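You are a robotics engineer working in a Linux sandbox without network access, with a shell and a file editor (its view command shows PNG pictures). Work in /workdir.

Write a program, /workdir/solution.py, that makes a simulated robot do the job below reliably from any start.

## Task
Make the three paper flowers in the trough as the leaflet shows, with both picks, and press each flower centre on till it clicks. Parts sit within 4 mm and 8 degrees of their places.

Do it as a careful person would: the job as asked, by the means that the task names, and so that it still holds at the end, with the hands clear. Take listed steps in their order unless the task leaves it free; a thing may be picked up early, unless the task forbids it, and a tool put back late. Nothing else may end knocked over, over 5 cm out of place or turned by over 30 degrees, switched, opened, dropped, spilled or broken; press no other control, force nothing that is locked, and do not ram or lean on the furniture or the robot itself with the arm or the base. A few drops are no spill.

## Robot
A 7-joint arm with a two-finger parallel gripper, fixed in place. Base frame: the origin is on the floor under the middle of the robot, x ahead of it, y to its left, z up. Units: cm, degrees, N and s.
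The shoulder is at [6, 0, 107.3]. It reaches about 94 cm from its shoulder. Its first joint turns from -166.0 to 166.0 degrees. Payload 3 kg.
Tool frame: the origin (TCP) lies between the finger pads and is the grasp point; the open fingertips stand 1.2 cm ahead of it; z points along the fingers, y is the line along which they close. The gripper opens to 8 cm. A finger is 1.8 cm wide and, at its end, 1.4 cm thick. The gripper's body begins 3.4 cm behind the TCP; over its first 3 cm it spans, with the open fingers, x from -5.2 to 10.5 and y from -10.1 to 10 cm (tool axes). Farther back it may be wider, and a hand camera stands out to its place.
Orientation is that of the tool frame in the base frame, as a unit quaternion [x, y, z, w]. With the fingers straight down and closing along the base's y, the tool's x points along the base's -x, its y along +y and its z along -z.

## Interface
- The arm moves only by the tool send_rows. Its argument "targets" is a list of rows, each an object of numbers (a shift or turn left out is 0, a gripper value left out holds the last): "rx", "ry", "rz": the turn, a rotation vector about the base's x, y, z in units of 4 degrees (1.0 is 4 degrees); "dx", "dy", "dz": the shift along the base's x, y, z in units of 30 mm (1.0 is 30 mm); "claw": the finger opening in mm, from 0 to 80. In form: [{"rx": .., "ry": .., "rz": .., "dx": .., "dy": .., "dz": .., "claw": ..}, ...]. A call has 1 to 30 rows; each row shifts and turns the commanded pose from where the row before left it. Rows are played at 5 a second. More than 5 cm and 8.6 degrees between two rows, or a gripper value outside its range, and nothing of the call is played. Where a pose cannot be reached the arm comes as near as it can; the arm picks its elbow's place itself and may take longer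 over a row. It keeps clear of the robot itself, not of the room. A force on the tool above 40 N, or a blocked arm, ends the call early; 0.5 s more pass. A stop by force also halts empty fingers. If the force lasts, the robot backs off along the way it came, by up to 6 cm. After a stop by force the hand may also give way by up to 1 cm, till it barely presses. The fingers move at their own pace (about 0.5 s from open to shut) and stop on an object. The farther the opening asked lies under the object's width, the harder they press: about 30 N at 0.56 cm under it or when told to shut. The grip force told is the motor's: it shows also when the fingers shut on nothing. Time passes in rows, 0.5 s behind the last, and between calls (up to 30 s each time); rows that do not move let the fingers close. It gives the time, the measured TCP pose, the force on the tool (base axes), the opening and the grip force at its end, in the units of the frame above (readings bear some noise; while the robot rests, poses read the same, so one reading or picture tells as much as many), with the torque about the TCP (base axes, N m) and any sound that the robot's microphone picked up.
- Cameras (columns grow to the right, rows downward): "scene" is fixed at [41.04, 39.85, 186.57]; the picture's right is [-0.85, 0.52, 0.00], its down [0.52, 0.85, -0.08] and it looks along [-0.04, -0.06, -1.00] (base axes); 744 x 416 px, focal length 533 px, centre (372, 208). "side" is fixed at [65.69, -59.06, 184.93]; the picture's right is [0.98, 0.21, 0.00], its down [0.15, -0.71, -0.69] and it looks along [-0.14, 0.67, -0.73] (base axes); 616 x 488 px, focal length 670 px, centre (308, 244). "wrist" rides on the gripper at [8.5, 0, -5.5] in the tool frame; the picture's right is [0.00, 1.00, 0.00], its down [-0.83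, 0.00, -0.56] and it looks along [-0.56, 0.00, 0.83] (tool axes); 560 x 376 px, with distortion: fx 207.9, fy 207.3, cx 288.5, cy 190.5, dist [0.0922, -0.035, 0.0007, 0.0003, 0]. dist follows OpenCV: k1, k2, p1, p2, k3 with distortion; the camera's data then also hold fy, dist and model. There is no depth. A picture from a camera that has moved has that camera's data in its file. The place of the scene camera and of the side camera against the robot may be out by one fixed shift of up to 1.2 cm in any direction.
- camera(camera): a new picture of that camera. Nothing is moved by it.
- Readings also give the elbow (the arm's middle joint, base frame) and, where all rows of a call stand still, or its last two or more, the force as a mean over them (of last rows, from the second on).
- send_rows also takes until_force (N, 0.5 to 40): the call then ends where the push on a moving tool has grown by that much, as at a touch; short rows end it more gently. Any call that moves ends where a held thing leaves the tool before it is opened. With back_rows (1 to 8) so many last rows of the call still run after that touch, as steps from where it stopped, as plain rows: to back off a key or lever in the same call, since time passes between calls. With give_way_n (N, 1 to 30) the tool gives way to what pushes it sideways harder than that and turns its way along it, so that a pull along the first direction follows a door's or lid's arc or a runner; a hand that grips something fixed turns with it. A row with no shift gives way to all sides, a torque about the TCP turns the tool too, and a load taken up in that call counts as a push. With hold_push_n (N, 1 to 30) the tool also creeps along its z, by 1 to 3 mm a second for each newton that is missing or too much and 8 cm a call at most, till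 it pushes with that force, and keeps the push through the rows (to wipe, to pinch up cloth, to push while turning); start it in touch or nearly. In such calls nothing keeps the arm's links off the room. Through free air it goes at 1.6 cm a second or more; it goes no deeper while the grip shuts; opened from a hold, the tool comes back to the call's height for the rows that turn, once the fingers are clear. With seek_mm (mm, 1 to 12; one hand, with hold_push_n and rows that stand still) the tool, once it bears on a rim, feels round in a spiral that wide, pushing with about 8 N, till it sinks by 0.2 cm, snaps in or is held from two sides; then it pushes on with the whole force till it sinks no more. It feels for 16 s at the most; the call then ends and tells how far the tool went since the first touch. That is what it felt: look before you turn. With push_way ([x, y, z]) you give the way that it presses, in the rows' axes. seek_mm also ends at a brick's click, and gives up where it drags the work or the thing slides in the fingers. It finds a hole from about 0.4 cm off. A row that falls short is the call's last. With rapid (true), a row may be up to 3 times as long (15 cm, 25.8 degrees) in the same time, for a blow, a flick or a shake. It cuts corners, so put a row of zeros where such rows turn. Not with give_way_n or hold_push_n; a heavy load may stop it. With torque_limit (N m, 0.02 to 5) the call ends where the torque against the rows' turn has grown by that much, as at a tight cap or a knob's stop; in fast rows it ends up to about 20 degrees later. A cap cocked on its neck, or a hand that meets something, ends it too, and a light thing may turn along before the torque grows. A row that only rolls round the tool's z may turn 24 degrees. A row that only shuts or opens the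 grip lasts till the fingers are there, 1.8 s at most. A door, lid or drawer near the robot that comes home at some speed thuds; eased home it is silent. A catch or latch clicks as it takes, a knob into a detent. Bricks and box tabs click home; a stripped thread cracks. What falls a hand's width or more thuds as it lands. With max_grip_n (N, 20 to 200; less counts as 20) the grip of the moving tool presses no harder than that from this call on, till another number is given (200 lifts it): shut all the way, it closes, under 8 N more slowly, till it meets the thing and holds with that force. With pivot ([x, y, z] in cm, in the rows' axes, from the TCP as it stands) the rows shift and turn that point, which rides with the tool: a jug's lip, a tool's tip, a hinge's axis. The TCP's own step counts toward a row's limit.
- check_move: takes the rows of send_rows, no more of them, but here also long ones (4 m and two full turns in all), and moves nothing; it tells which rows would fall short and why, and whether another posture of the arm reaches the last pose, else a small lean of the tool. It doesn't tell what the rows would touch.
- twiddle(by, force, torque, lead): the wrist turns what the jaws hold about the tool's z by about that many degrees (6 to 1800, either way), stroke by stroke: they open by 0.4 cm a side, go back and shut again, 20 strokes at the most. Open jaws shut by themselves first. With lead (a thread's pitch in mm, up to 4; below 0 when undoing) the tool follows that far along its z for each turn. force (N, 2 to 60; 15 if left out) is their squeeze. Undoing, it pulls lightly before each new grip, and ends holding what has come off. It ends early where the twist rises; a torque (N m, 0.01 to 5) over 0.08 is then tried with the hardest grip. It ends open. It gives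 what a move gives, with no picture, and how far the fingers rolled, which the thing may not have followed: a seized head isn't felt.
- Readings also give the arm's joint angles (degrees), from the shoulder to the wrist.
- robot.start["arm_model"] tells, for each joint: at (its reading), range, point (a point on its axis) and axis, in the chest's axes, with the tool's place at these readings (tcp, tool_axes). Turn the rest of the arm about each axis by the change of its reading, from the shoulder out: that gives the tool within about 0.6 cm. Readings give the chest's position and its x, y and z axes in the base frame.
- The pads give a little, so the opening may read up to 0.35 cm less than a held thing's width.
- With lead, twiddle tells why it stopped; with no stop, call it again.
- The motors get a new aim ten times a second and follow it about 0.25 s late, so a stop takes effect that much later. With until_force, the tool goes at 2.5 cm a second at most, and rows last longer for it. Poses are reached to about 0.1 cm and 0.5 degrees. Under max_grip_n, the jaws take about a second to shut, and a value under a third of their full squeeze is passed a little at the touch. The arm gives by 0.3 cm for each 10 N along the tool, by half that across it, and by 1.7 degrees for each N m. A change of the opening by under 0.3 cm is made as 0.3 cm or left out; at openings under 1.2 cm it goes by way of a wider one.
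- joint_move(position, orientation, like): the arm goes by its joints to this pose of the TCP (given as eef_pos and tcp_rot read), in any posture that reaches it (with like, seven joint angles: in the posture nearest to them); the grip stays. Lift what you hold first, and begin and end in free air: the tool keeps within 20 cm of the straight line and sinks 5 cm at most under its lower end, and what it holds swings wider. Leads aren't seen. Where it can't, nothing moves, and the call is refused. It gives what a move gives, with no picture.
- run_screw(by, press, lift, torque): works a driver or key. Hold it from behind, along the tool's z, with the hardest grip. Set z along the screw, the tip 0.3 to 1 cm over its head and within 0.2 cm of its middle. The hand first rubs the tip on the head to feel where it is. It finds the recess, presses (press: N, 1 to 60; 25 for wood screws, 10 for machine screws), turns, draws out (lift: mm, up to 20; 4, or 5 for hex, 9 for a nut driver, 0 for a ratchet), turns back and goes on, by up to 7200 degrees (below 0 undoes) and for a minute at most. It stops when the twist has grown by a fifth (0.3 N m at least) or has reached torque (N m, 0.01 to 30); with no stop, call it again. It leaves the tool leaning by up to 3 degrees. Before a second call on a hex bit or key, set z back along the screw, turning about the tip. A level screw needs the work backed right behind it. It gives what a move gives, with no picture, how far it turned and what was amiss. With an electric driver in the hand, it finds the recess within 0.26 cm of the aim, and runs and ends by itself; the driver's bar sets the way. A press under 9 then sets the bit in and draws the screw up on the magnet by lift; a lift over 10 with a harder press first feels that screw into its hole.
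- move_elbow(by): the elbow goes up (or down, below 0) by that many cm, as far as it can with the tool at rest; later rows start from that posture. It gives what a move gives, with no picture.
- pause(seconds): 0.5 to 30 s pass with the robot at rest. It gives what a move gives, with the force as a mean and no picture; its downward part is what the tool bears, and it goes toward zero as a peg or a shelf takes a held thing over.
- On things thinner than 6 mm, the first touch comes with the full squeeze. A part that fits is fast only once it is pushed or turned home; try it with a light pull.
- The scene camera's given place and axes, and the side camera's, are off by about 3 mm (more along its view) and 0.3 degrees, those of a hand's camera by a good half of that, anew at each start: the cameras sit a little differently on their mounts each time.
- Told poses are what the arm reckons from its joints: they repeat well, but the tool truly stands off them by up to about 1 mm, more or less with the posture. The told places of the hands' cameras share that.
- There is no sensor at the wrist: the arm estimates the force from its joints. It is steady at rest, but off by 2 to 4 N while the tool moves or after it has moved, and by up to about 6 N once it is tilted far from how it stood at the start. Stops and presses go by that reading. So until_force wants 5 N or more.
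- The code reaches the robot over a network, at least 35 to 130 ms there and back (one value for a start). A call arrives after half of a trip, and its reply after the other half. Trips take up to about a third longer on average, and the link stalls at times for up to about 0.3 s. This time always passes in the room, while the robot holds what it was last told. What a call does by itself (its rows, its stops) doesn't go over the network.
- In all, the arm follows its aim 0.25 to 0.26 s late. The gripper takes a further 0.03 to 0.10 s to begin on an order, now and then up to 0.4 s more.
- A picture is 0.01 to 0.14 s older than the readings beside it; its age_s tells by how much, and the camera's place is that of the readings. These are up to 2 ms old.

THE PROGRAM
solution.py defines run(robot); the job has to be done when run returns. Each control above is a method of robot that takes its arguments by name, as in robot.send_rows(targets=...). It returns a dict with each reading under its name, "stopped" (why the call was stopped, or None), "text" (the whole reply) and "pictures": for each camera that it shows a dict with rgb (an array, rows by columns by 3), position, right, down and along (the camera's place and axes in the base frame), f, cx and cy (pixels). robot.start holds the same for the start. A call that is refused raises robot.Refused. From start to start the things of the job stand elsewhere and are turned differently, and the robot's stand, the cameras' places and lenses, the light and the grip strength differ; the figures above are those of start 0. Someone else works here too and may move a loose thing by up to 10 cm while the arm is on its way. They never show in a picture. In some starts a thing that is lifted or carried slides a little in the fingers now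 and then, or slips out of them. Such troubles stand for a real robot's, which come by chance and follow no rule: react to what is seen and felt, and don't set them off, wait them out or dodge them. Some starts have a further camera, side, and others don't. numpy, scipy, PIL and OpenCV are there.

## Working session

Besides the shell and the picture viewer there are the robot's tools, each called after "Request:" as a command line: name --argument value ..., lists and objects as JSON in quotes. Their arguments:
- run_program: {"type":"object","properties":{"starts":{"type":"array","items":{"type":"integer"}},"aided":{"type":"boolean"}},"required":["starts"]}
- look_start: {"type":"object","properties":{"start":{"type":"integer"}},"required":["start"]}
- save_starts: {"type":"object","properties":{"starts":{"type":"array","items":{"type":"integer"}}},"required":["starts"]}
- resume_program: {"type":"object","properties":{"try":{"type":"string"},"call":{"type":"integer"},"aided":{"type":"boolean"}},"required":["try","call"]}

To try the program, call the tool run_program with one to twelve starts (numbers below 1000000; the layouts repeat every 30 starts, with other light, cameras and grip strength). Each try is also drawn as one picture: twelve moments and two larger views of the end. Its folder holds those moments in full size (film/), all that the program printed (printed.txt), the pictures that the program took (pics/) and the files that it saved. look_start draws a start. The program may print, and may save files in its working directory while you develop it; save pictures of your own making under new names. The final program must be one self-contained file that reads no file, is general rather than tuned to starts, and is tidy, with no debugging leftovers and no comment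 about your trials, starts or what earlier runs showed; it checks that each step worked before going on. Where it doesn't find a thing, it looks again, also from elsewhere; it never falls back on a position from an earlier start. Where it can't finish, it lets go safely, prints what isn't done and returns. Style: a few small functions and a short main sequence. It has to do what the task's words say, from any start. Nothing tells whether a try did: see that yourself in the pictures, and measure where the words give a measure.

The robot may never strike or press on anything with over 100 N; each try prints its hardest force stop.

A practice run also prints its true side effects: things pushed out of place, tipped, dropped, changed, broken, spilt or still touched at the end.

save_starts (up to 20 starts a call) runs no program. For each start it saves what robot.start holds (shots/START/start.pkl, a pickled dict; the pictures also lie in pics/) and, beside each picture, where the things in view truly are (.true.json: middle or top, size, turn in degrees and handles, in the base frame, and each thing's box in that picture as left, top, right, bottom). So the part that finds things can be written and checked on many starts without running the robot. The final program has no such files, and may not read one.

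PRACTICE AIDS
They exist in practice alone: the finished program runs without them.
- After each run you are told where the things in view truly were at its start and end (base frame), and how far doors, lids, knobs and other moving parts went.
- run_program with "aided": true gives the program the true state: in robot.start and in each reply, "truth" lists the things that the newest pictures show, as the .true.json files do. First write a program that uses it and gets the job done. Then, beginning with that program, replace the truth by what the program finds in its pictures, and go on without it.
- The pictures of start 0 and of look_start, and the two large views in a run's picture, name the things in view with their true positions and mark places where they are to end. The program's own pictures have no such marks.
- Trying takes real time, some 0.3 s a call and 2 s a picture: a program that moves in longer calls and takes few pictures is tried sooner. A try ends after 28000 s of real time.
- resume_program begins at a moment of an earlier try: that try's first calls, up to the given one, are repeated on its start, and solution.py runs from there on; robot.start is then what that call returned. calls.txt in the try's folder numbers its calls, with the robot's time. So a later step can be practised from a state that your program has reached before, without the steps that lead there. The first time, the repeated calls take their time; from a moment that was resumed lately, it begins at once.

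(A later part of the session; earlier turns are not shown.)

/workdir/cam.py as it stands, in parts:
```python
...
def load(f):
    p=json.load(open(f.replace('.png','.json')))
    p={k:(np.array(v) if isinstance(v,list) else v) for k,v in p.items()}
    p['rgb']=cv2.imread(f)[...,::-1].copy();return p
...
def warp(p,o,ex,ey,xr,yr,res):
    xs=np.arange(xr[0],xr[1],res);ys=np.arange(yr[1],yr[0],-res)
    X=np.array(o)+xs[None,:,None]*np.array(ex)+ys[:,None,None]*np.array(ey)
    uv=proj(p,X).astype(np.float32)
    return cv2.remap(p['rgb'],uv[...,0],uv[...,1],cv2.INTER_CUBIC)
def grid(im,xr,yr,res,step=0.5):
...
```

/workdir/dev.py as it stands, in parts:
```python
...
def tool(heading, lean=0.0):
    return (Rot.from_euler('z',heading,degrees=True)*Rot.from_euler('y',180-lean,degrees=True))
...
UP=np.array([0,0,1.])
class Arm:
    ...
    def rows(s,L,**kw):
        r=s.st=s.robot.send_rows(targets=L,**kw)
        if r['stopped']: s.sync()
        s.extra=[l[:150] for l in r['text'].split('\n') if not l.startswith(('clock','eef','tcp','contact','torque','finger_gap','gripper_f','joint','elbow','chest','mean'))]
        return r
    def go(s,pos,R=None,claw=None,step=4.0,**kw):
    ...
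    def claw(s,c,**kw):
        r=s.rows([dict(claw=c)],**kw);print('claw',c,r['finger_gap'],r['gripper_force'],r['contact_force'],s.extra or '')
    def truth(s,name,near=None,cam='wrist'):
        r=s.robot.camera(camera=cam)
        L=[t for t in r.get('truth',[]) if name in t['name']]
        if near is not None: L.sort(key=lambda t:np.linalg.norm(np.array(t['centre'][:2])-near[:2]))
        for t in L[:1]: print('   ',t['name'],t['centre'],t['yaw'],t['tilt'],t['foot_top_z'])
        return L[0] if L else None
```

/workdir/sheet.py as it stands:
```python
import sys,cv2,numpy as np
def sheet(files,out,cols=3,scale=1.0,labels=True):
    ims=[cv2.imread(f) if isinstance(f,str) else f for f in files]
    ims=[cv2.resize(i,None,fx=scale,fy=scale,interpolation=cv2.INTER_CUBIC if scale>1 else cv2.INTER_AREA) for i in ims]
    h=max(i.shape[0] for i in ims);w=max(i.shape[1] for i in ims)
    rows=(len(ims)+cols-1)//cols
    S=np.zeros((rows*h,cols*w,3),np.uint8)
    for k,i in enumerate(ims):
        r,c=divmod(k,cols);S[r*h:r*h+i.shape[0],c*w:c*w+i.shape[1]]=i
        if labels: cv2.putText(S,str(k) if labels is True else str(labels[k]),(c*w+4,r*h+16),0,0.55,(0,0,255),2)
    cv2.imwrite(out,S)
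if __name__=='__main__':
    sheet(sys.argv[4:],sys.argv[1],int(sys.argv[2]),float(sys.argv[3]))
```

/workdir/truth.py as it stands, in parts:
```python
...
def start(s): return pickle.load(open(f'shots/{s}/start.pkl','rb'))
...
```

```bash
cd /workdir; cut -c1-170 runs/009*/printed.txt | sed -n '24,98p'; tail -1 runs/009*/calls.txt
```

```text
    leaf pair [14.3, 53.7, 76.7] -26.0 0 [76.3, 77.2]
claw 0 1.33 19.4 [-1.4, -0.8, 0.0] 
-> [48.8 25.  89.2] err [-0.05  0.    0.  ] [-0.1 -0.1  0.1] F [-2.5, 1.2, 1.4] gap 1.33 19.0 
    leaf pair [48.8, 25.0, 88.3] 90.0 0 [87.8, 88.8]
-> [48.8 25.  84.3] err [0.   0.04 1.84] [-0.1 -0.1  0.1] F [-1.3, -0.5, 1.6] gap 1.33 18.5 ["stopped in row 15: the force on the tool changed by as much as was asked; th
    leaf pair [48.8, 25.0, 85.3] 90.0 0 [84.8, 85.7]
claw 25 2.52 0.1 [-0.5, -0.2, 1.9] 
    leaf pair [48.8, 25.0, 81.5] 90.0 0 [81.1, 82.0]
    leaf pair [48.8, 25.0, 81.5] 90.0 0 [81.1, 82.0]
    medium stem [48.8, 25.0, 82.2] -69.0 0 [77.1, 87.4]
-> [32.8 59.7 78. ] err [-0.06 -0.04  0.05] [ 0.2 -0.2 -0.2] F [-0.8, 0.7, 1.5] gap 6.84 0.1 
    large petal ring [32.8, 59.7, 76.9] -46.0 0 [76.3, 77.4]
claw 51 4.7 1.5 [0.0, 0.9, 1.0] ['heard: crack', 'stopped in row 1: the held thing left the tool; the commanded pose is now the measured one']
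-> [53.9 39.1 88.1] err [ 0.07 -0.07  0.05] [-0.1 -0.1  0.2] F [-0.5, 1.0, 2.3] gap 5.1 0.0 
    large petal ring [38.8, 53.5, 76.9] -46.0 0 [76.3, 77.4]
-> [53.9 39.1 85.3] err [ 0.08 -0.05 -0.01] [-0.2 -0.   0.2] F [-1.9, 0.4, 0.4] gap 5.1 0.1 
    large petal ring [38.8, 53.5, 76.9] -46.0 0 [76.3, 77.4]
claw 66 6.61 0.1 [-2.0, 0.4, 0.3] 
    large petal ring [38.8, 53.5, 76.9] -46.0 0 [76.3, 77.4]
    short stem [53.9, 39.1, 81.5] -71.0 0 [77.1, 85.9]
-> [26.9 65.8 78. ] err [ 0.01 -0.03  0.03] [-0.  0.  0.] F [-0.7, 2.1, 0.3] gap 6.9 0.0 
    large petal ring [26.9, 65.8, 76.9] -46.0 0 [76.3, 77.4]
claw 51 5.13 0.1 [-2.0, 2.5, -0.6] ['heard: crack', 'stopped in row 1: the held thing left the tool; the commanded pose is now the measured one']
-> [51.33 32.05 91.1 ] err [-0.01  0.02 -0.02] [ 0.   0.1 -0. ] F [0.5, 0.4, 1.9] gap 5.13 0.0 
    small petal ring [32.2, 47.3, 76.8] -46.0 0 [76.3, 77.3]
-> [51.33 32.05 88.3 ] err [ 0.03  0.   -0.02] [-0.1  0.1 -0. ] F [-1.8, 1.0, 2.4] gap 5.13 0.1 
    small petal ring [32.2, 47.3, 76.8] -46.0 0 [76.3, 77.3]
claw 66 6.64 0.0 [-1.8, 1.0, 2.4] 
    large petal ring [38.8, 53.5, 76.9] -46.0 0 [76.3, 77.4]
    long stem [51.4, 32.1, 83.0] -73.0 0 [77.1, 88.9]
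-> [38.8 53.5 78. ] err [ 0.05  0.02 -0.02] [-0.1 -0.   0. ] F [-2.6, 2.4, 1.0] gap 6.64 0.2 
    large petal ring [38.8, 53.5, 76.9] -46.0 0 [76.3, 77.4]
claw 49 4.96 2.4 [-2.2, 2.5, 1.7] 
-> [48.8 25.  89.6] err [ 0.03  0.06 -0.01] [-0.2 -0.2 -0. ] F [-1.7, 0.3, 1.6] gap 4.96 2.7 
    large petal ring [48.8, 25.0, 88.4] -38.0 0 [87.8, 89.0]
-> [48.8 25.  86.8] err [-0.02  0.05 -0.11] [-0.1 -0.2 -0. ] F [-0.7, 2.3, 0.9] gap 4.96 2.4 
    large petal ring [48.8, 25.0, 85.6] -38.0 0 [85.0, 86.1]
claw 64 6.38 0.0 [-0.8, 2.3, 0.9] 
    large petal ring [48.9, 25.0, 85.4] -39.0 3 [84.7, 86.1]
    medium stem [48.8, 25.0, 82.2] -69.0 0 [77.1, 87.4]
-> [32.2 47.3 78. ] err [ 0.01  0.03 -0.02] [-0.1 -0.  -0.1] F [-1.3, 1.5, 1.1] gap 5.16 0.1 
    small petal ring [32.2, 47.3, 76.8] -46.0 0 [76.3, 77.3]
claw 35 3.65 8.7 [-1.4, 1.4, 1.0] 
-> [53.9 39.1 88.1] err [ 0.1   0.08 -0.06] [-0.1 -0.2  0.3] F [0.0, 1.0, 0.0] gap 3.62 8.6 
    small petal ring [54.0, 39.2, 86.9] -170.0 0 [86.4, 87.4]
-> [53.9 39.1 86.1] err [ 0.06  0.11 -0.04] [-0.3 -0.2  0.3] F [0.1, 1.1, 1.3] gap 3.62 8.6 
    small petal ring [54.0, 39.2, 84.9] -170.0 0 [84.4, 85.5]
claw 50 5.02 0.1 [-1.2, 1.8, -0.5] 
    small petal ring [54.0, 39.1, 83.9] -168.0 3 [83.3, 84.5]
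    short stem [53.9, 39.1, 81.5] -71.0 0 [77.1, 85.9]
-> [26.3 53.4 78. ] err [ 0.16  0.03 -0.08] [ 0.1 -0.2  0. ] F [-1.7, 1.2, 0.2] gap 5.02 0.0 
    small petal ring [26.3, 53.4, 76.8] -46.0 0 [76.3, 77.3]
claw 35 3.62 8.0 [-1.5, 1.4, -0.2] 
-> [51.33 32.05 91.1 ] err [ 0.15  0.02 -0.06] [-0.2 -0.2  0.1] F [-2.3, 0.8, -0.3] gap 3.62 7.9 
    small petal ring [51.4, 32.1, 89.8] -112.0 1 [89.3, 90.4]
-> [51.33 32.05 89.1 ] err [ 0.16  0.07 -0.02] [-0.2 -0.2  0.1] F [-1.2, 0.7, 1.5] gap 3.62 7.9 
    small petal ring [51.4, 32.1, 87.9] -112.0 1 [87.4, 88.4]
claw 50 5.02 0.0 [-1.2, 0.8, 1.6] 
    small petal ring [51.4, 32.1, 86.9] -111.0 3 [86.2, 87.5]
    long stem [51.4, 32.1, 83.0] -73.0 0 [77.1, 88.9]
-> [20.5 59.5 78. ] err [ 0.17  0.15 -0.05] [ 0.  -0.1  0. ] F [-2.4, 0.8, 0.7] gap 5.02 0.0 
    small petal ring [20.5, 59.5, 76.8] -46.0 0 [76.3, 77.3]
claw 34 3.54 7.7 [-2.5, 1.2, 0.7] 
-> [48.8 25.  89.6] err [ 0.24  0.01 -0.03] [-0.2  0.1 -0. ] F [-1.7, 0.6, 0.9] gap 3.54 7.9 
    large petal ring [48.9, 25.0, 85.4] -39.0 3 [84.7, 86.1]
-> [48.8 25.  87.6] err [ 0.18  0.06 -0.02] [-0.1 -0.1 -0. ] F [0.2, 1.0, 1.5] gap 3.54 7.0 
    large petal ring [48.8, 24.9, 85.4] -39.0 3 [84.7, 86.1]
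claw 49 4.93 0.0 [0.2, 0.9, 1.4] 
    small petal ring [48.9, 24.9, 86.2] -38.0 2 [85.6, 86.8]
    medium stem [48.8, 25.0, 82.2] -69.0 0 [77.1, 87.4]
-> [59.8  3.  77. ] err [0.19 0.08 0.02] [-0.2  0.   0.2] F [-0.2, 1.2, 0.0] gap 3.45 0.0 
    flower centre [59.8, 3.0, 76.3] 115.0 0 [75.5, 77.1]
claw 0 1.45 30.6 [0.7, 0.8, 0.4] 
-> [53.9 39.1 87.9] err [ 0.1   0.04 -0.04] [-0.1 -0.1 -0. ] F [-1.4, -0.8, 0.8] gap 1.45 29.9 
    flower centre [54.0, 39.3, 87.2] 34.0 0 [86.4, 88.0]
241 283.3 s camera
```

```bash
cd /workdir; cat > solution.py <<'E'
import sys; sys.path.insert(0,'/workdir')
from dev import *
def run(robot):
    a=Arm(robot)
    import io,contextlib
    rings=[t for t in robot.start['truth'] if 'ring' in t['name']]
    for t in rings:
        p=np.array(t['centre'])*[1,1,0];w=t['size'][0]*10
        with contextlib.redirect_stdout(io.StringIO()):
            a.go(p+UP*88,tool(t['yaw']+90),claw=w+10);a.go(p+UP*78)
        out=[]
        for c in np.arange(w+4,w-22,-3.0):
            r=a.rows([dict(claw=c)],max_grip_n=20)
            out.append('%.2f:%.1f%s'%(r['finger_gap'],r['gripper_force'],'L' if r['stopped'] else ''))
            if 'crack' in r['text']: out.append('CRACK at %.0f'%c);break
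        print(t['size'],' '.join(out))
        with contextlib.redirect_stdout(io.StringIO()):
            a.claw(w+10);a.go(p+UP*88)
E
```

```text
(no output)
```

Request:
run_program --starts '[0,2,5]' --aided true

```text
start 0: the program ran to its end; ended at 65 s after 61 calls; force stops 0; side effects: flowers outer broken; flowers outer broken; flowers inner broken; flowers outer broken; flowers inner broken; picture: runs/010_start0/film.png
truly, at the start (base frame, cm): flower trough middle [50.8, 32.3, 77.4], turned -110.0 degrees; short stem middle [77.1, 15.6, 79.9], turned -45.0 degrees; leaf pair middle [26.1, 41.4, 76.7], turned -56.0 degrees; large petal ring middle [32.8, 59.7, 76.9], turned -46.0 degrees; small petal ring middle [32.2, 47.3, 76.8], turned -46.0 degrees; long stem middle [81.7, 11.0, 81.4], turned -45.0 degrees; leaf pair middle [20.2, 47.5, 76.7], turned -41.0 degrees; large petal ring middle [26.9, 65.8, 76.9], turned -46.0 degrees; small petal ring middle [26.3, 53.4, 76.8], turned -46.0 degrees; medium stem middle [72.6, 20.2, 80.6], turned -45.0 degrees; leaf pair middle [14.3, 53.7, 76.7], turned -26.0 degrees; large petal ring middle [38.8, 53.5, 76.9], turned -46.0 degrees; small petal ring middle [20.5, 59.5, 76.8], turned -46.0 degrees; heart pick middle [73.3, 6.8, 78.3], turned -45.0 degrees; butterfly pick middle [68.0, 12.1, 78.3], turned -45.0 degrees; flower centre middle [59.8, 3.0, 76.3], turned 115.0 degrees
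truly, at the end (base frame, cm): flower trough middle [50.8, 32.3, 77.4], turned -110.0 degrees; short stem middle [77.1, 15.6, 79.9], turned -45.0 degrees; leaf pair middle [26.1, 41.4, 76.7], turned -56.0 degrees; large petal ring middle [32.8, 59.7, 76.9], turned -46.0 degrees; small petal ring middle [32.2, 47.3, 76.8], turned -46.0 degrees; long stem middle [81.7, 11.0, 81.4], turned -45.0 degrees; leaf pair middle [20.2, 47.5, 76.7], turned -41.0 degrees; large petal ring middle [26.9, 65.8, 76.9], turned -46.0 degrees; small petal ring middle [26.3, 53.4, 76.8], turned -46.0 degrees; medium stem middle [72.6, 20.2, 80.6], turned -45.0 degrees; leaf pair middle [14.3, 53.6, 76.7], turned -26.0 degrees; large petal ring middle [38.8, 53.5, 76.9], turned -46.0 degrees; small petal ring middle [20.5, 59.5, 76.8], turned -46.0 degrees; heart pick middle [73.3, 6.8, 78.3], turned -45.0 degrees; butterfly pick middle [68.0, 12.1, 78.3], turned -45.0 degrees; flower centre middle [59.8, 3.0, 76.3], turned 115.0 degrees
[5.6, 5.2, 1.1] 6.00:0.1 5.71:0.2 5.31:1.8 5.10:0.1L CRACK at 51
[4.0, 3.7, 1.0] 4.41:0.1 4.12:0.0 3.36:14.6L 3.60:4.1 3.39:11.8 3.31:15.5 3.31:15.0 3.31:15.5 3.31:15.7
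[5.6, 5.4, 1.1] 6.03:0.0 5.71:0.1 5.28:2.0 5.10:3.2L 4.55:3.5L CRACK at 48
[4.0, 4.0, 1.0] 4.38:0.1 4.09:0.0 3.86:2.0 3.65:7.9 3.42:11.3 3.16:13.6 CRACK at 29
[5.4, 5.5, 1.1] 5.77:0.0 5.48:0.1 5.19:0.8L 4.96:2.7L 4.52:4.7L 4.38:4.2L CRACK at 43
[3.9, 3.9, 1.0] 4.26:0.1 3.97:0.0 3.74:2.2 3.54:8.0 3.31:12.6 3.16:15.7 3.04:16.6 CRACK at 25

start 2: the program ran to its end; ended at 77 s after 64 calls; force stops 0; side effects: flowers outer broken; flowers outer broken; flowers outer broken; picture: runs/010_start2/film.png
truly, at the start (base frame, cm): flower trough middle [46.2, 40.2, 77.4], turned 167.0 degrees; short stem middle [73.3, 25.0, 79.9], turned -50.0 degrees; leaf pair middle [25.3, 50.4, 76.7], turned -51.0 degrees; large petal ring middle [30.4, 69.2, 76.9], turned -41.0 degrees; small petal ring middle [30.9, 56.8, 76.8], turned -41.0 degrees; long stem middle [77.5, 20.0, 81.4], turned -50.0 degrees; leaf pair middle [18.9, 56.0, 76.7], turned -36.0 degrees; large petal ring middle [24.0, 74.8, 76.9], turned -41.0 degrees; small petal ring middle [24.5, 62.4, 76.8], turned -41.0 degrees; medium stem middle [69.1, 30.0, 80.6], turned -50.0 degrees; leaf pair middle [12.5, 61.6, 76.7], turned -21.0 degrees; large petal ring middle [36.9, 63.6, 76.9], turned -41.0 degrees; small petal ring middle [18.2, 68.0, 76.8], turned -41.0 degrees; heart pick middle [68.7, 16.5, 78.3], turned -50.0 degrees; butterfly pick middle [63.9, 22.2, 78.3], turned -50.0 degrees; flower centre middle [75.1, 12.7, 76.3], turned 161.0 degrees
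truly, at the end (base frame, cm): flower trough middle [46.2, 40.2, 77.4], turned 167.0 degrees; short stem middle [73.3, 25.0, 79.9], turned -50.0 degrees; leaf pair middle [25.3, 50.5, 76.7], turned -51.0 degrees; large petal ring middle [30.4, 69.3, 76.9], turned -41.0 degrees; small petal ring middle [30.9, 56.9, 76.8], turned -41.0 degrees; long stem middle [77.5, 20.0, 81.4], turned -50.0 degrees; leaf pair middle [18.9, 56.1, 76.7], turned -36.0 degrees; large petal ring middle [24.0, 74.9, 76.9], turned -41.0 degrees; small petal ring middle [24.5, 62.5, 76.8], turned -41.0 degrees; medium stem middle [69.1, 30.0, 80.6], turned -50.0 degrees; leaf pair middle [12.5, 61.6, 76.7], turned -21.0 degrees; large petal ring middle [36.9, 63.6, 76.9], turned -41.0 degrees; small petal ring middle [18.2, 68.0, 76.8], turned -41.0 degrees; heart pick middle [68.7, 16.5, 78.3], turned -50.0 degrees; butterfly pick middle [63.9, 22.2, 78.3], turned -50.0 degrees; flower centre middle [75.1, 12.7, 76.3], turned 161.0 degrees
[5.6, 5.2, 1.1] 6.00:0.2 5.70:0.0 5.26:1.7 5.05:0.0L CRACK at 51
[4.0, 3.7, 1.0] 4.35:0.1 4.05:0.0 3.86:3.1 3.65:9.3 3.53:15.8 3.51:17.3 3.51:17.2 3.51:17.4 3.51:17.8
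[5.6, 5.4, 1.1] 6.00:0.2 5.72:0.0 5.32:1.4 5.13:3.2 4.77:0.0L CRACK at 48
[4.0, 4.0, 1.0] 4.35:0.3 4.07:0.1 3.86:2.2 3.65:9.5 3.51:14.7 3.46:16.7 3.46:16.3 3.46:16.4 3.46:16.4
[5.4, 5.5, 1.1] 5.76:0.2 5.45:0.0 5.19:0.5L 4.48:2.5L CRACK at 49
[3.9, 3.9, 1.0] 4.33:0.1 4.03:0.1 3.74:0.1 3.51:8.1 3.34:14.1 3.31:17.0 3.31:17.6 3.31:17.6 3.31:17.4

start 5: the program ran to its end; ended at 83 s after 73 calls; force stops 0; side effects: flowers outer broken; picture: runs/010_start5/film.png
truly, at the start (base frame, cm): flower trough middle [46.4, 41.6, 77.4], turned 22.0 degrees; short stem middle [77.4, 29.1, 79.9], turned -48.0 degrees; leaf pair middle [25.1, 57.6, 76.7], turned -57.0 degrees; large petal ring middle [32.2, 75.8, 76.9], turned -47.0 degrees; small petal ring middle [31.3, 63.4, 76.8], turned -47.0 degrees; long stem middle [81.8, 24.3, 81.4], turned -48.0 degrees; leaf pair middle [19.3, 63.9, 76.7], turned -42.0 degrees; large petal ring middle [26.4, 82.0, 76.9], turned -47.0 degrees; small petal ring middle [25.6, 69.7, 76.8], turned -47.0 degrees; medium stem middle [73.1, 33.9, 80.6], turned -48.0 degrees; leaf pair middle [13.5, 70.1, 76.7], turned -27.0 degrees; large petal ring middle [38.0, 69.5, 76.9], turned -47.0 degrees; small petal ring middle [19.8, 75.8, 76.8], turned -47.0 degrees; heart pick middle [73.1, 20.5, 78.3], turned -48.0 degrees; butterfly pick middle [68.0, 26.1, 78.3], turned -48.0 degrees; flower centre middle [76.1, 23.4, 76.3], turned 110.0 degrees
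truly, at the end (base frame, cm): flower trough middle [46.4, 41.6, 77.4], turned 22.0 degrees; short stem middle [77.4, 29.1, 79.9], turned -48.0 degrees; leaf pair middle [25.1, 57.7, 76.7], turned -57.0 degrees; large petal ring middle [32.1, 75.8, 76.9], turned -47.0 degrees; small petal ring middle [31.3, 63.4, 76.8], turned -47.0 degrees; long stem middle [81.8, 24.3, 81.4], turned -48.0 degrees; leaf pair middle [19.3, 63.9, 76.7], turned -42.0 degrees; large petal ring middle [26.4, 82.0, 76.9], turned -47.0 degrees; small petal ring middle [25.6, 69.7, 76.8], turned -47.0 degrees; medium stem middle [73.1, 33.9, 80.6], turned -48.0 degrees; leaf pair middle [13.5, 70.1, 76.7], turned -27.0 degrees; large petal ring middle [38.0, 69.5, 76.9], turned -47.0 degrees; small petal ring middle [19.8, 75.9, 76.8], turned -47.0 degrees; heart pick middle [73.1, 20.5, 78.3], turned -48.0 degrees; butterfly pick middle [68.0, 26.1, 78.3], turned -48.0 degrees; flower centre middle [76.1, 23.4, 76.3], turned 110.0 degrees
[5.6, 5.2, 1.1] 6.00:0.0 5.71:0.0 5.42:0.8 5.08:0.0L CRACK at 51
[4.0, 3.7, 1.0] 4.38:0.1 4.09:0.1 3.86:2.3 3.62:7.9 3.48:12.2 3.42:15.4 3.42:15.1 3.42:15.0 3.42:14.9
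[5.6, 5.4, 1.1] 6.03:0.3 5.71:0.3 5.42:0.1 5.13:0.0 4.81:0.1 4.52:0.1 4.23:0.0 3.92:0.1 3.62:0.1
[4.0, 4.0, 1.0] 4.38:0.1 4.09:0.0 3.77:0.1 3.48:0.1 3.19:0.1 2.87:0.1 2.58:0.0 2.29:0.1 1.97:0.0
[5.4, 5.5, 1.1] 5.77:0.2 5.48:0.1 5.19:0.0 4.87:0.1 4.58:0.0 4.29:0.1 3.97:0.1 3.68:0.0 3.39:0.1
[3.9, 3.9, 1.0] 4.29:0.0 4.00:0.1 3.68:0.1 3.39:0.0 3.10:0.1 2.78:0.0 2.49:0.0 2.20:0.1 1.88:0.2
```

```bash
cd /workdir; cat > solution.py <<'E'
import sys; sys.path.insert(0,'/workdir')
from dev import *
def run(robot):
    a=Arm(robot)
    import io,contextlib
    rings=[t for t in robot.start['truth'] if 'large' in t['name']]
    lim=200 if robot.start['eef_pos'][0]<20 else 20
    print('limit',lim)
    for t in rings:
        p=np.array(t['centre'])*[1,1,0];w=t['size'][0]*10
        with contextlib.redirect_stdout(io.StringIO()):
            a.go(p+UP*88,tool(t['yaw']+90),claw=w+10);a.go(p+UP*78)
        out=[]
        for c in np.arange(w,w-8,-.5):
            a.rows([dict(claw=w+7)],max_grip_n=lim)
            r0=a.rows([dict(claw=c+3.2)])
            r=a.rows([dict(claw=c)])
            r2=a.rows([dict(dx=0)]*3)
            out.append('%.1f>%.2f:%.1f%s/%.2f:%.1f'%(c,r['finger_gap'],r['gripper_force'],'L' if r['stopped'] else '',r2['finger_gap'],r2['gripper_force']))
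            if 'crack' in r['text']+r2['text']+r0['text']: out.append('CRACK');break
        print(t['size'],' '.join(out))
        with contextlib.redirect_stdout(io.StringIO()):
            a.claw(w+10);a.go(p+UP*88)
E
```

```text
(no output)
```

Request:
run_program --starts '[0,2,4]' --aided true

```text
start 0: the program ran to its end; ended at 137 s after 128 calls; force stops 0; side effects: flowers outer broken; flowers outer broken; flowers outer broken; picture: runs/011_start0/film.png
truly, at the start (base frame, cm): flower trough middle [50.8, 32.3, 77.4], turned -110.0 degrees; short stem middle [77.1, 15.6, 79.9], turned -45.0 degrees; leaf pair middle [26.1, 41.4, 76.7], turned -56.0 degrees; large petal ring middle [32.8, 59.7, 76.9], turned -46.0 degrees; small petal ring middle [32.2, 47.3, 76.8], turned -46.0 degrees; long stem middle [81.7, 11.0, 81.4], turned -45.0 degrees; leaf pair middle [20.2, 47.5, 76.7], turned -41.0 degrees; large petal ring middle [26.9, 65.8, 76.9], turned -46.0 degrees; small petal ring middle [26.3, 53.4, 76.8], turned -46.0 degrees; medium stem middle [72.6, 20.2, 80.6], turned -45.0 degrees; leaf pair middle [14.3, 53.7, 76.7], turned -26.0 degrees; large petal ring middle [38.8, 53.5, 76.9], turned -46.0 degrees; small petal ring middle [20.5, 59.5, 76.8], turned -46.0 degrees; heart pick middle [73.3, 6.8, 78.3], turned -45.0 degrees; butterfly pick middle [68.0, 12.1, 78.3], turned -45.0 degrees; flower centre middle [59.8, 3.0, 76.3], turned 115.0 degrees
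truly, at the end (base frame, cm): flower trough middle [50.8, 32.3, 77.4], turned -110.0 degrees; short stem middle [77.1, 15.6, 79.9], turned -45.0 degrees; leaf pair middle [26.1, 41.4, 76.7], turned -56.0 degrees; large petal ring middle [32.8, 59.7, 76.9], turned -46.0 degrees; small petal ring middle [32.2, 47.3, 76.8], turned -46.0 degrees; long stem middle [81.7, 11.0, 81.4], turned -45.0 degrees; leaf pair middle [20.2, 47.6, 76.7], turned -41.0 degrees; large petal ring middle [26.9, 65.8, 76.9], turned -46.0 degrees; small petal ring middle [26.3, 53.4, 76.8], turned -46.0 degrees; medium stem middle [72.6, 20.2, 80.6], turned -45.0 degrees; leaf pair middle [14.3, 53.7, 76.7], turned -26.0 degrees; large petal ring middle [38.8, 53.5, 76.9], turned -46.0 degrees; small petal ring middle [20.5, 59.5, 76.8], turned -46.0 degrees; heart pick middle [73.3, 6.8, 78.3], turned -45.0 degrees; butterfly pick middle [68.0, 12.1, 78.3], turned -45.0 degrees; flower centre middle [59.8, 3.0, 76.3], turned 115.0 degrees
limit 200
[5.6, 5.2, 1.1] 56.0>5.60:0.1/5.60:0.1 55.5>5.60:0.2/5.60:0.1 55.0>5.34:2.0/5.34:1.8 54.5>5.34:1.3/5.31:2.0 54.0>5.28:1.4/5.28:1.6 53.5>5.31:1.5L/5.31:1.2 53.0>5.22:2.4L/5.22:1.9 52.5>5.25:0.4L/5.28:0.0 CRACK
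[5.6, 5.4, 1.1] 56.0>5.60:0.8/5.60:1.0 55.5>5.60:0.4/5.60:0.0 55.0>5.34:2.3/5.34:2.3 54.5>5.51:2.3/5.51:1.7 54.0>5.34:2.0/5.31:1.2 53.5>5.34:1.6L/5.34:0.8 53.0>5.31:1.4L/5.31:1.5 52.5>5.10:2.7L/5.10:2.7 52.0>5.05:3.1/5.05:3.5 51.5>5.08:2.7L/5.08:2.9 51.0>5.02:3.0L/5.02:3.5 50.5>5.05:3.0L/5.05:2.7 50.0>4.99:0.1L/4.99:0.0 CRACK
[5.4, 5.5, 1.1] 54.0>5.42:0.4/5.42:0.8 53.5>5.34:0.5/5.34:0.5 53.0>5.16:1.4/5.13:1.6 52.5>5.28:1.3/5.28:1.6 52.0>5.22:1.3/5.22:1.1 51.5>5.16:1.5/5.16:1.5 51.0>5.13:1.4/5.10:1.5 50.5>5.02:0.1/5.02:0.4 CRACK

start 2: the program ran to its end; ended at 112 s after 96 calls; force stops 0; side effects: flowers outer broken; flowers outer broken; flowers outer broken; picture: runs/011_start2/film.png
truly, at the start (base frame, cm): flower trough middle [46.2, 40.2, 77.4], turned 167.0 degrees; short stem middle [73.3, 25.0, 79.9], turned -50.0 degrees; leaf pair middle [25.3, 50.4, 76.7], turned -51.0 degrees; large petal ring middle [30.4, 69.2, 76.9], turned -41.0 degrees; small petal ring middle [30.9, 56.8, 76.8], turned -41.0 degrees; long stem middle [77.5, 20.0, 81.4], turned -50.0 degrees; leaf pair middle [18.9, 56.0, 76.7], turned -36.0 degrees; large petal ring middle [24.0, 74.8, 76.9], turned -41.0 degrees; small petal ring middle [24.5, 62.4, 76.8], turned -41.0 degrees; medium stem middle [69.1, 30.0, 80.6], turned -50.0 degrees; leaf pair middle [12.5, 61.6, 76.7], turned -21.0 degrees; large petal ring middle [36.9, 63.6, 76.9], turned -41.0 degrees; small petal ring middle [18.2, 68.0, 76.8], turned -41.0 degrees; heart pick middle [68.7, 16.5, 78.3], turned -50.0 degrees; butterfly pick middle [63.9, 22.2, 78.3], turned -50.0 degrees; flower centre middle [75.1, 12.7, 76.3], turned 161.0 degrees
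truly, at the end (base frame, cm): flower trough middle [46.2, 40.2, 77.4], turned 167.0 degrees; short stem middle [73.3, 25.0, 79.9], turned -50.0 degrees; leaf pair middle [25.3, 50.5, 76.7], turned -51.0 degrees; large petal ring middle [30.3, 69.3, 76.9], turned -41.0 degrees; small petal ring middle [30.9, 56.9, 76.8], turned -41.0 degrees; long stem middle [77.5, 20.0, 81.4], turned -50.0 degrees; leaf pair middle [18.9, 56.1, 76.7], turned -36.0 degrees; large petal ring middle [23.9, 74.9, 76.9], turned -41.0 degrees; small petal ring middle [24.5, 62.5, 76.8], turned -41.0 degrees; medium stem middle [69.1, 30.0, 80.6], turned -50.0 degrees; leaf pair middle [12.5, 61.6, 76.7], turned -21.0 degrees; large petal ring middle [36.8, 63.7, 76.9], turned -41.0 degrees; small petal ring middle [18.1, 68.0, 76.8], turned -41.0 degrees; heart pick middle [68.7, 16.5, 78.3], turned -50.0 degrees; butterfly pick middle [63.9, 22.2, 78.3], turned -50.0 degrees; flower centre middle [75.1, 12.7, 76.3], turned 161.0 degrees
limit 20
[5.6, 5.2, 1.1] 56.0>5.60:0.1/5.60:0.3 55.5>5.55:0.8/5.55:0.7 55.0>5.32:1.3/5.62:0.1 54.5>5.45:1.0/5.45:1.0 54.0>5.38:0.5L/5.40:1.2 53.5>5.28:2.2L/5.28:2.5 53.0>5.34:0.1/5.34:0.0 CRACK
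[5.6, 5.4, 1.1] 56.0>5.62:0.1/5.62:0.2 55.5>5.59:2.1/5.59:1.6 55.0>5.57:2.6/5.57:1.8 54.5>5.30:2.2/5.30:2.1 54.0>5.45:2.0/5.45:1.4 53.5>5.32:2.0L/5.32:1.4 53.0>5.24:2.3L/5.24:2.1 52.5>5.17:2.5L/5.17:2.4 52.0>5.24:2.8/5.24:2.2 51.5>5.17:0.1L/5.17:0.2 CRACK
[5.4, 5.5, 1.1] 54.0>5.40:0.1/5.40:0.9 53.5>5.47:0.1/5.47:0.2 53.0>5.30:0.7/5.30:0.7 52.5>4.54:9.4/5.26:0.0 CRACK

start 4: the program ran to its end; ended at 120 s after 116 calls; force stops 0; side effects: flowers outer broken; flowers outer broken; flowers outer broken; picture: runs/011_start4/film.png
truly, at the start (base frame, cm): flower trough middle [51.1, 31.4, 77.4], turned 161.0 degrees; short stem middle [82.5, 19.7, 79.9], turned -44.0 degrees; leaf pair middle [28.3, 45.5, 76.7], turned -60.0 degrees; large petal ring middle [36.2, 63.3, 76.9], turned -50.0 degrees; small petal ring middle [34.8, 51.0, 76.8], turned -50.0 degrees; long stem middle [87.2, 15.2, 81.4], turned -44.0 degrees; leaf pair middle [22.8, 51.9, 76.7], turned -45.0 degrees; large petal ring middle [30.6, 69.7, 76.9], turned -50.0 degrees; small petal ring middle [29.3, 57.4, 76.8], turned -50.0 degrees; medium stem middle [77.9, 24.2, 80.6], turned -44.0 degrees; leaf pair middle [17.3, 58.4, 76.7], turned -30.0 degrees; large petal ring middle [41.7, 56.7, 76.9], turned -50.0 degrees; small petal ring middle [23.8, 63.9, 76.8], turned -50.0 degrees; heart pick middle [78.8, 10.8, 78.3], turned -44.0 degrees; butterfly pick middle [73.4, 16.0, 78.3], turned -44.0 degrees; flower centre middle [77.9, 5.3, 76.3], turned 41.0 degrees
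truly, at the end (base frame, cm): flower trough middle [51.1, 31.4, 77.4], turned 161.0 degrees; short stem middle [82.5, 19.7, 79.9], turned -44.0 degrees; leaf pair middle [28.3, 45.5, 76.7], turned -59.0 degrees; large petal ring middle [36.0, 63.4, 76.9], turned -47.0 degrees; small petal ring middle [34.8, 51.0, 76.8], turned -49.0 degrees; long stem middle [87.2, 15.2, 81.4], turned -44.0 degrees; leaf pair middle [22.8, 52.0, 76.7], turned -44.0 degrees; large petal ring middle [30.5, 69.8, 76.9], turned -50.0 degrees; small petal ring middle [29.3, 57.5, 76.8], turned -49.0 degrees; medium stem middle [77.9, 24.2, 80.6], turned -44.0 degrees; leaf pair middle [17.3, 58.4, 76.7], turned -29.0 degrees; large petal ring middle [41.7, 56.9, 76.9], turned -50.0 degrees; small petal ring middle [23.8, 63.9, 76.8], turned -49.0 degrees; heart pick middle [78.8, 10.8, 78.3], turned -44.0 degrees; butterfly pick middle [73.4, 16.0, 78.3], turned -44.0 degrees; flower centre middle [77.9, 5.3, 76.3], turned 41.0 degrees
limit 200
[5.6, 5.2, 1.1] 56.0>5.61:0.5/5.61:0.2 55.5>5.52:0.9/5.52:0.8 55.0>5.46:0.2/5.46:0.0 54.5>5.46:0.1/5.46:0.0 54.0>5.37:0.7/5.37:0.4 53.5>5.16:1.2/5.16:1.5 53.0>5.28:1.0/5.28:0.5 52.5>5.16:1.6/5.16:1.9 52.0>5.16:1.1L/5.16:1.6 51.5>5.13:0.1L/5.13:0.3 CRACK
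[5.6, 5.4, 1.1] 56.0>5.64:0.1/5.64:0.1 55.5>5.55:0.7/5.55:1.0 55.0>5.49:1.7/5.49:0.8 54.5>5.34:2.7/5.34:1.6 54.0>5.31:2.6L/5.31:2.1 53.5>5.37:2.0/5.37:2.2 53.0>5.34:2.5/5.34:2.0 52.5>5.28:0.0L/5.28:0.0 CRACK
[5.4, 5.5, 1.1] 54.0>5.40:0.7/5.40:0.4 53.5>5.40:0.1/5.40:0.2 53.0>5.28:0.0/5.28:0.1 52.5>5.28:0.1/5.28:0.0 52.0>5.22:0.6/5.22:0.8 51.5>5.13:1.4/5.13:1.1 51.0>4.95:1.3/4.95:0.9 50.5>5.07:0.0/5.07:0.0 CRACK
```

```bash
cd /workdir; cat > t1.py <<'E'
from cam import *
from sheet import sheet
import glob
ims=[]
for f in ['runs/005_start0/pics/027_wrist.png','runs/005_start0/pics/033_wrist.png','runs/005_start0/pics/067_wrist.png','runs/006_start0/pics/040_wrist.png']:
    p=load(f)
    p['position']=np.array([8.5,0,-5.5]);p['right']=np.array([0,1.,0]);p['down']=np.array([-.8286,0,-.5599]);p['along']=np.array([-.5599,0,.8286])
    p['rgb']=(255*(p['rgb']/255.)**.5).astype(np.uint8)
    g=4 if '005' in f else 2.48
    for s in (1,-1):
        xr,yr=(-2,2),(-2.2,2.2)
        ims.append(grid(warp(p,[0,s*g,0],[1,0,0],[0,0,-1],xr,yr,.01),xr,yr,.01))
sheet(ims,'tmp/a.png',4)
E
python3 t1.py
```

```text
(no output)
```

View /workdir/tmp/a.png

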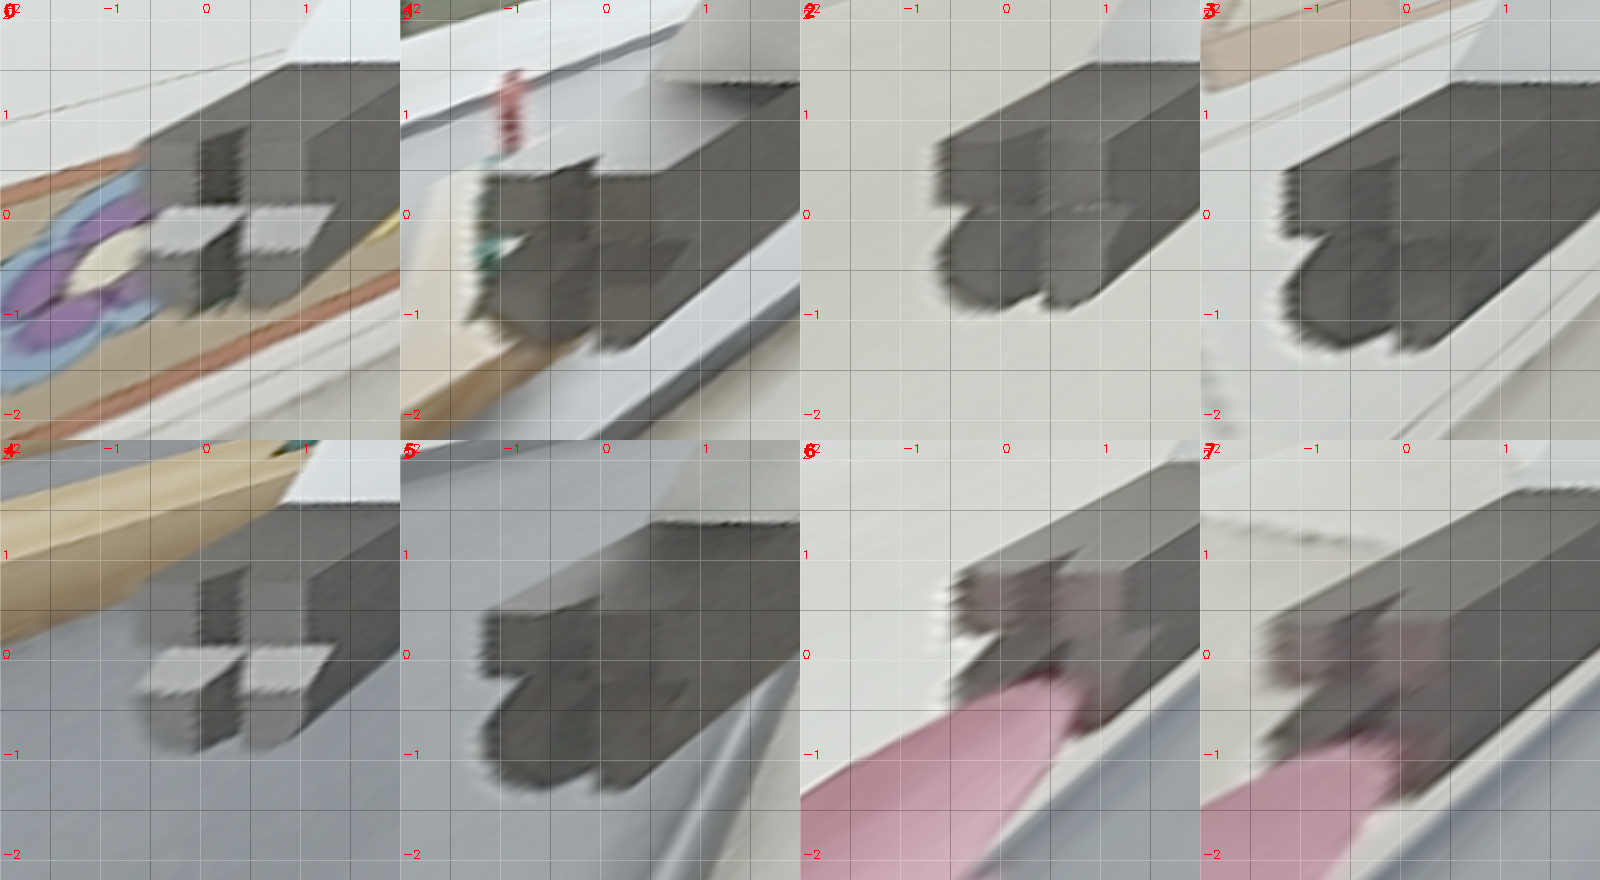

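```bash
cd /workdir; sed -n '205,213p' runs/009*/calls.txt; cat > solution.py <<'E'
import sys; sys.path.insert(0,'/workdir')
from dev import *
def run(robot):
    robot.start=robot.send_rows(targets=[dict(dx=0)])
    a=Arm(robot)
    p=np.array([59.8,3,0]);s=np.array([48.8,24.95,0]);top=87.4
    a.go(p+UP*96,tool(0),claw=35);a.go(p+UP*77.0);a.claw(0,max_grip_n=40);a.go(p+UP*96)
    a.go(s+UP*96,tool(60));a.go(s+UP*(top+1.5+.3));a.truth('centre',s)
    a.go(s+UP*(top+1.5-.6),step=.2)
    for i in range(9):
        a.go(a.p-UP*.2,step=.2);a.truth('centre',s)
    a.claw(25);a.go(s+UP*96);a.truth('centre',s);a.truth('trough');a.truth('small',s);a.truth('large',s)
E
```

```text
205 255.9 s camera
206 256.9 s send_rows
207 258.0 s send_rows
208 258.1 s camera
209 258.1 s camera
210 260.3 s send_rows
211 261.9 s send_rows
212 261.9 s camera
213 262.9 s send_rows
```

Request:
resume_program --try "runs/009_start0" --call 209 --aided true

```text
start 0: the program ran to its end; ended at 283 s after 33 calls; force stops 0; side effects: flowers outer broken; flowers outer broken; picture: runs/012_start0/film.png
truly, at the start (base frame, cm): flower trough middle [50.8, 32.3, 77.4], turned -110.0 degrees; short stem middle [77.1, 15.6, 79.9], turned -45.0 degrees; leaf pair middle [26.1, 41.4, 76.7], turned -56.0 degrees; large petal ring middle [32.8, 59.7, 76.9], turned -46.0 degrees; small petal ring middle [32.2, 47.3, 76.8], turned -46.0 degrees; long stem middle [81.7, 11.0, 81.4], turned -45.0 degrees; leaf pair middle [20.2, 47.5, 76.7], turned -41.0 degrees; large petal ring middle [26.9, 65.8, 76.9], turned -46.0 degrees; small petal ring middle [26.3, 53.4, 76.8], turned -46.0 degrees; medium stem middle [72.6, 20.2, 80.6], turned -45.0 degrees; leaf pair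 middle [14.3, 53.7, 76.7], turned -26.0 degrees; large petal ring middle [38.8, 53.5, 76.9], turned -46.0 degrees; small petal ring middle [20.5, 59.5, 76.8], turned -46.0 degrees; heart pick middle [73.3, 6.8, 78.3], turned -45.0 degrees; butterfly pick middle [68.0, 12.1, 78.3], turned -45.0 degrees; flower centre middle [59.8, 3.0, 76.3], turned 115.0 degrees
truly, at the end (base frame, cm): flower trough middle [50.8, 32.3, 77.4], turned -110.0 degrees; short stem middle [53.9, 39.1, 81.5], turned -71.0 degrees; leaf pair middle [53.9, 39.1, 81.5], turned -90.0 degrees; large petal ring middle [32.8, 59.6, 76.9], turned -46.0 degrees; small petal ring middle [54.0, 39.1, 83.9], turned -168.0 degrees; long stem middle [51.4, 32.1, 83.0], turned -73.0 degrees; leaf pair middle [51.4, 32.1, 81.5], turned 87.0 degrees; large petal ring middle [26.9, 65.7, 76.9], turned -46.0 degrees; small petal ring middle [51.4, 32.1, 86.9], turned -111.0 degrees; medium stem middle [48.9, 25.0, 82.2], turned -70.0 degrees; leaf pair middle [48.9, 25.0, 81.5], turned 89.0 degrees; large petal ring middle [48.9, 24.9, 85.4], turned -39.0 degrees; small petal ring middle [48.9, 24.9, 86.2], turned -38.0 degrees; heart pick middle [50.2, 36.5, 79.9], turned -110.0 degrees; butterfly pick middle [47.6, 29.4, 79.9], turned -110.0 degrees; flower centre middle [48.9, 25.0, 87.4], turned 173.0 degrees
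-> [59.8  3.  77. ] err [ 0.07  0.04 -0.08] [ 0.2 -0.2  0.2] F [0.2, -0.1, 1.4] gap 3.45 0.0 
claw 0 1.45 29.7 [0.0, 0.6, 1.0] 
-> [48.8  24.95 89.2 ] err [ 0.   -0.03 -0.02] [ 0.4 -0.2  0.2] F [0.0, -1.0, 1.2] gap 1.45 29.7 
    flower centre [48.8, 24.9, 88.5] 175.0 0 [87.7, 89.3]
-> [48.8  24.95 88.3 ] err [ 0.03 -0.01 -0.01] [ 0.4 -0.2  0.3] F [-1.9, -0.5, 2.1] gap 1.45 29.9 
-> [48.8  24.95 88.1 ] err [ 0.02 -0.01  0.01] [ 0.4 -0.2  0.3] F [-2.5, 1.7, 3.2] gap 1.45 29.4 
    flower centre [48.8, 24.9, 87.5] 175.0 0 [86.6, 88.3]
-> [48.8  24.95 87.9 ] err [0.05 0.   0.19] [ 0.4 -0.2  0.3] F [-2.9, 1.4, 5.9] gap 1.45 30.1 
    flower centre [48.8, 24.9, 87.4] 175.0 0 [86.6, 88.3]
-> [48.8  24.95 87.7 ] err [0.07 0.   0.36] [ 0.2 -0.1  0.2] F [-1.6, 1.1, 10.4] gap 1.45 30.1 
    flower centre [48.8, 24.9, 87.4] 175.0 0 [86.6, 88.2]
-> [48.8  24.95 87.5 ] err [0.09 0.06 0.55] [ 0.3 -0.2  0.2] F [-1.7, 0.9, 13.9] gap 1.45 30.2 
    flower centre [48.9, 24.9, 87.4] 175.0 0 [86.6, 88.2]
-> [48.8  24.95 87.3 ] err [0.16 0.07 0.65] [ 0.2 -0.1  0.3] F [-2.4, 1.0, 15.5] gap 1.45 29.9 ['heard: snap']
    flower centre [48.9, 25.0, 87.3] 175.0 0 [86.5, 88.1]
-> [48.8  24.95 87.1 ] err [0.15 0.14 0.82] [ 0.3 -0.3  0.3] F [-1.9, -0.3, 18.4] gap 1.45 30.1 
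    flower centre [48.9, 25.0, 87.3] 174.0 0 [86.5, 88.1]
-> [48.8  24.95 86.9 ] err [0.21 0.15 0.91] [ 0.3 -0.3  0.3] F [-1.0, -0.3, 19.9] gap 1.45 29.8 
    flower centre [49.0, 25.0, 87.3] 173.0 1 [86.4, 88.1]
-> [48.8  24.95 86.7 ] err [0.22 0.15 1.1 ] [ 0.4 -0.4  0.3] F [-0.7, -0.3, 24.6] gap 1.45 30.0 
    flower centre [49.0, 25.0, 87.3] 173.0 1 [86.4, 88.1]
-> [48.8  24.95 86.5 ] err [0.25 0.14 1.28] [ 0.5 -0.5  0.3] F [-0.9, -0.1, 28.6] gap 1.45 29.9 
    flower centre [49.0, 25.1, 87.3] 173.0 1 [86.4, 88.1]
claw 25 2.44 0.1 [-0.3, -1.2, 0.8] 
    flower centre [48.9, 25.0, 87.4] 173.0 0 [86.5, 88.2]
    flower trough [50.8, 32.3, 77.4] -110.0 0 [75.0, 79.9]
    small petal ring [48.9, 24.9, 86.2] -38.0 0 [85.6, 86.7]
    large petal ring [48.9, 24.9, 85.4] -39.0 0 [84.8, 86.0]
```

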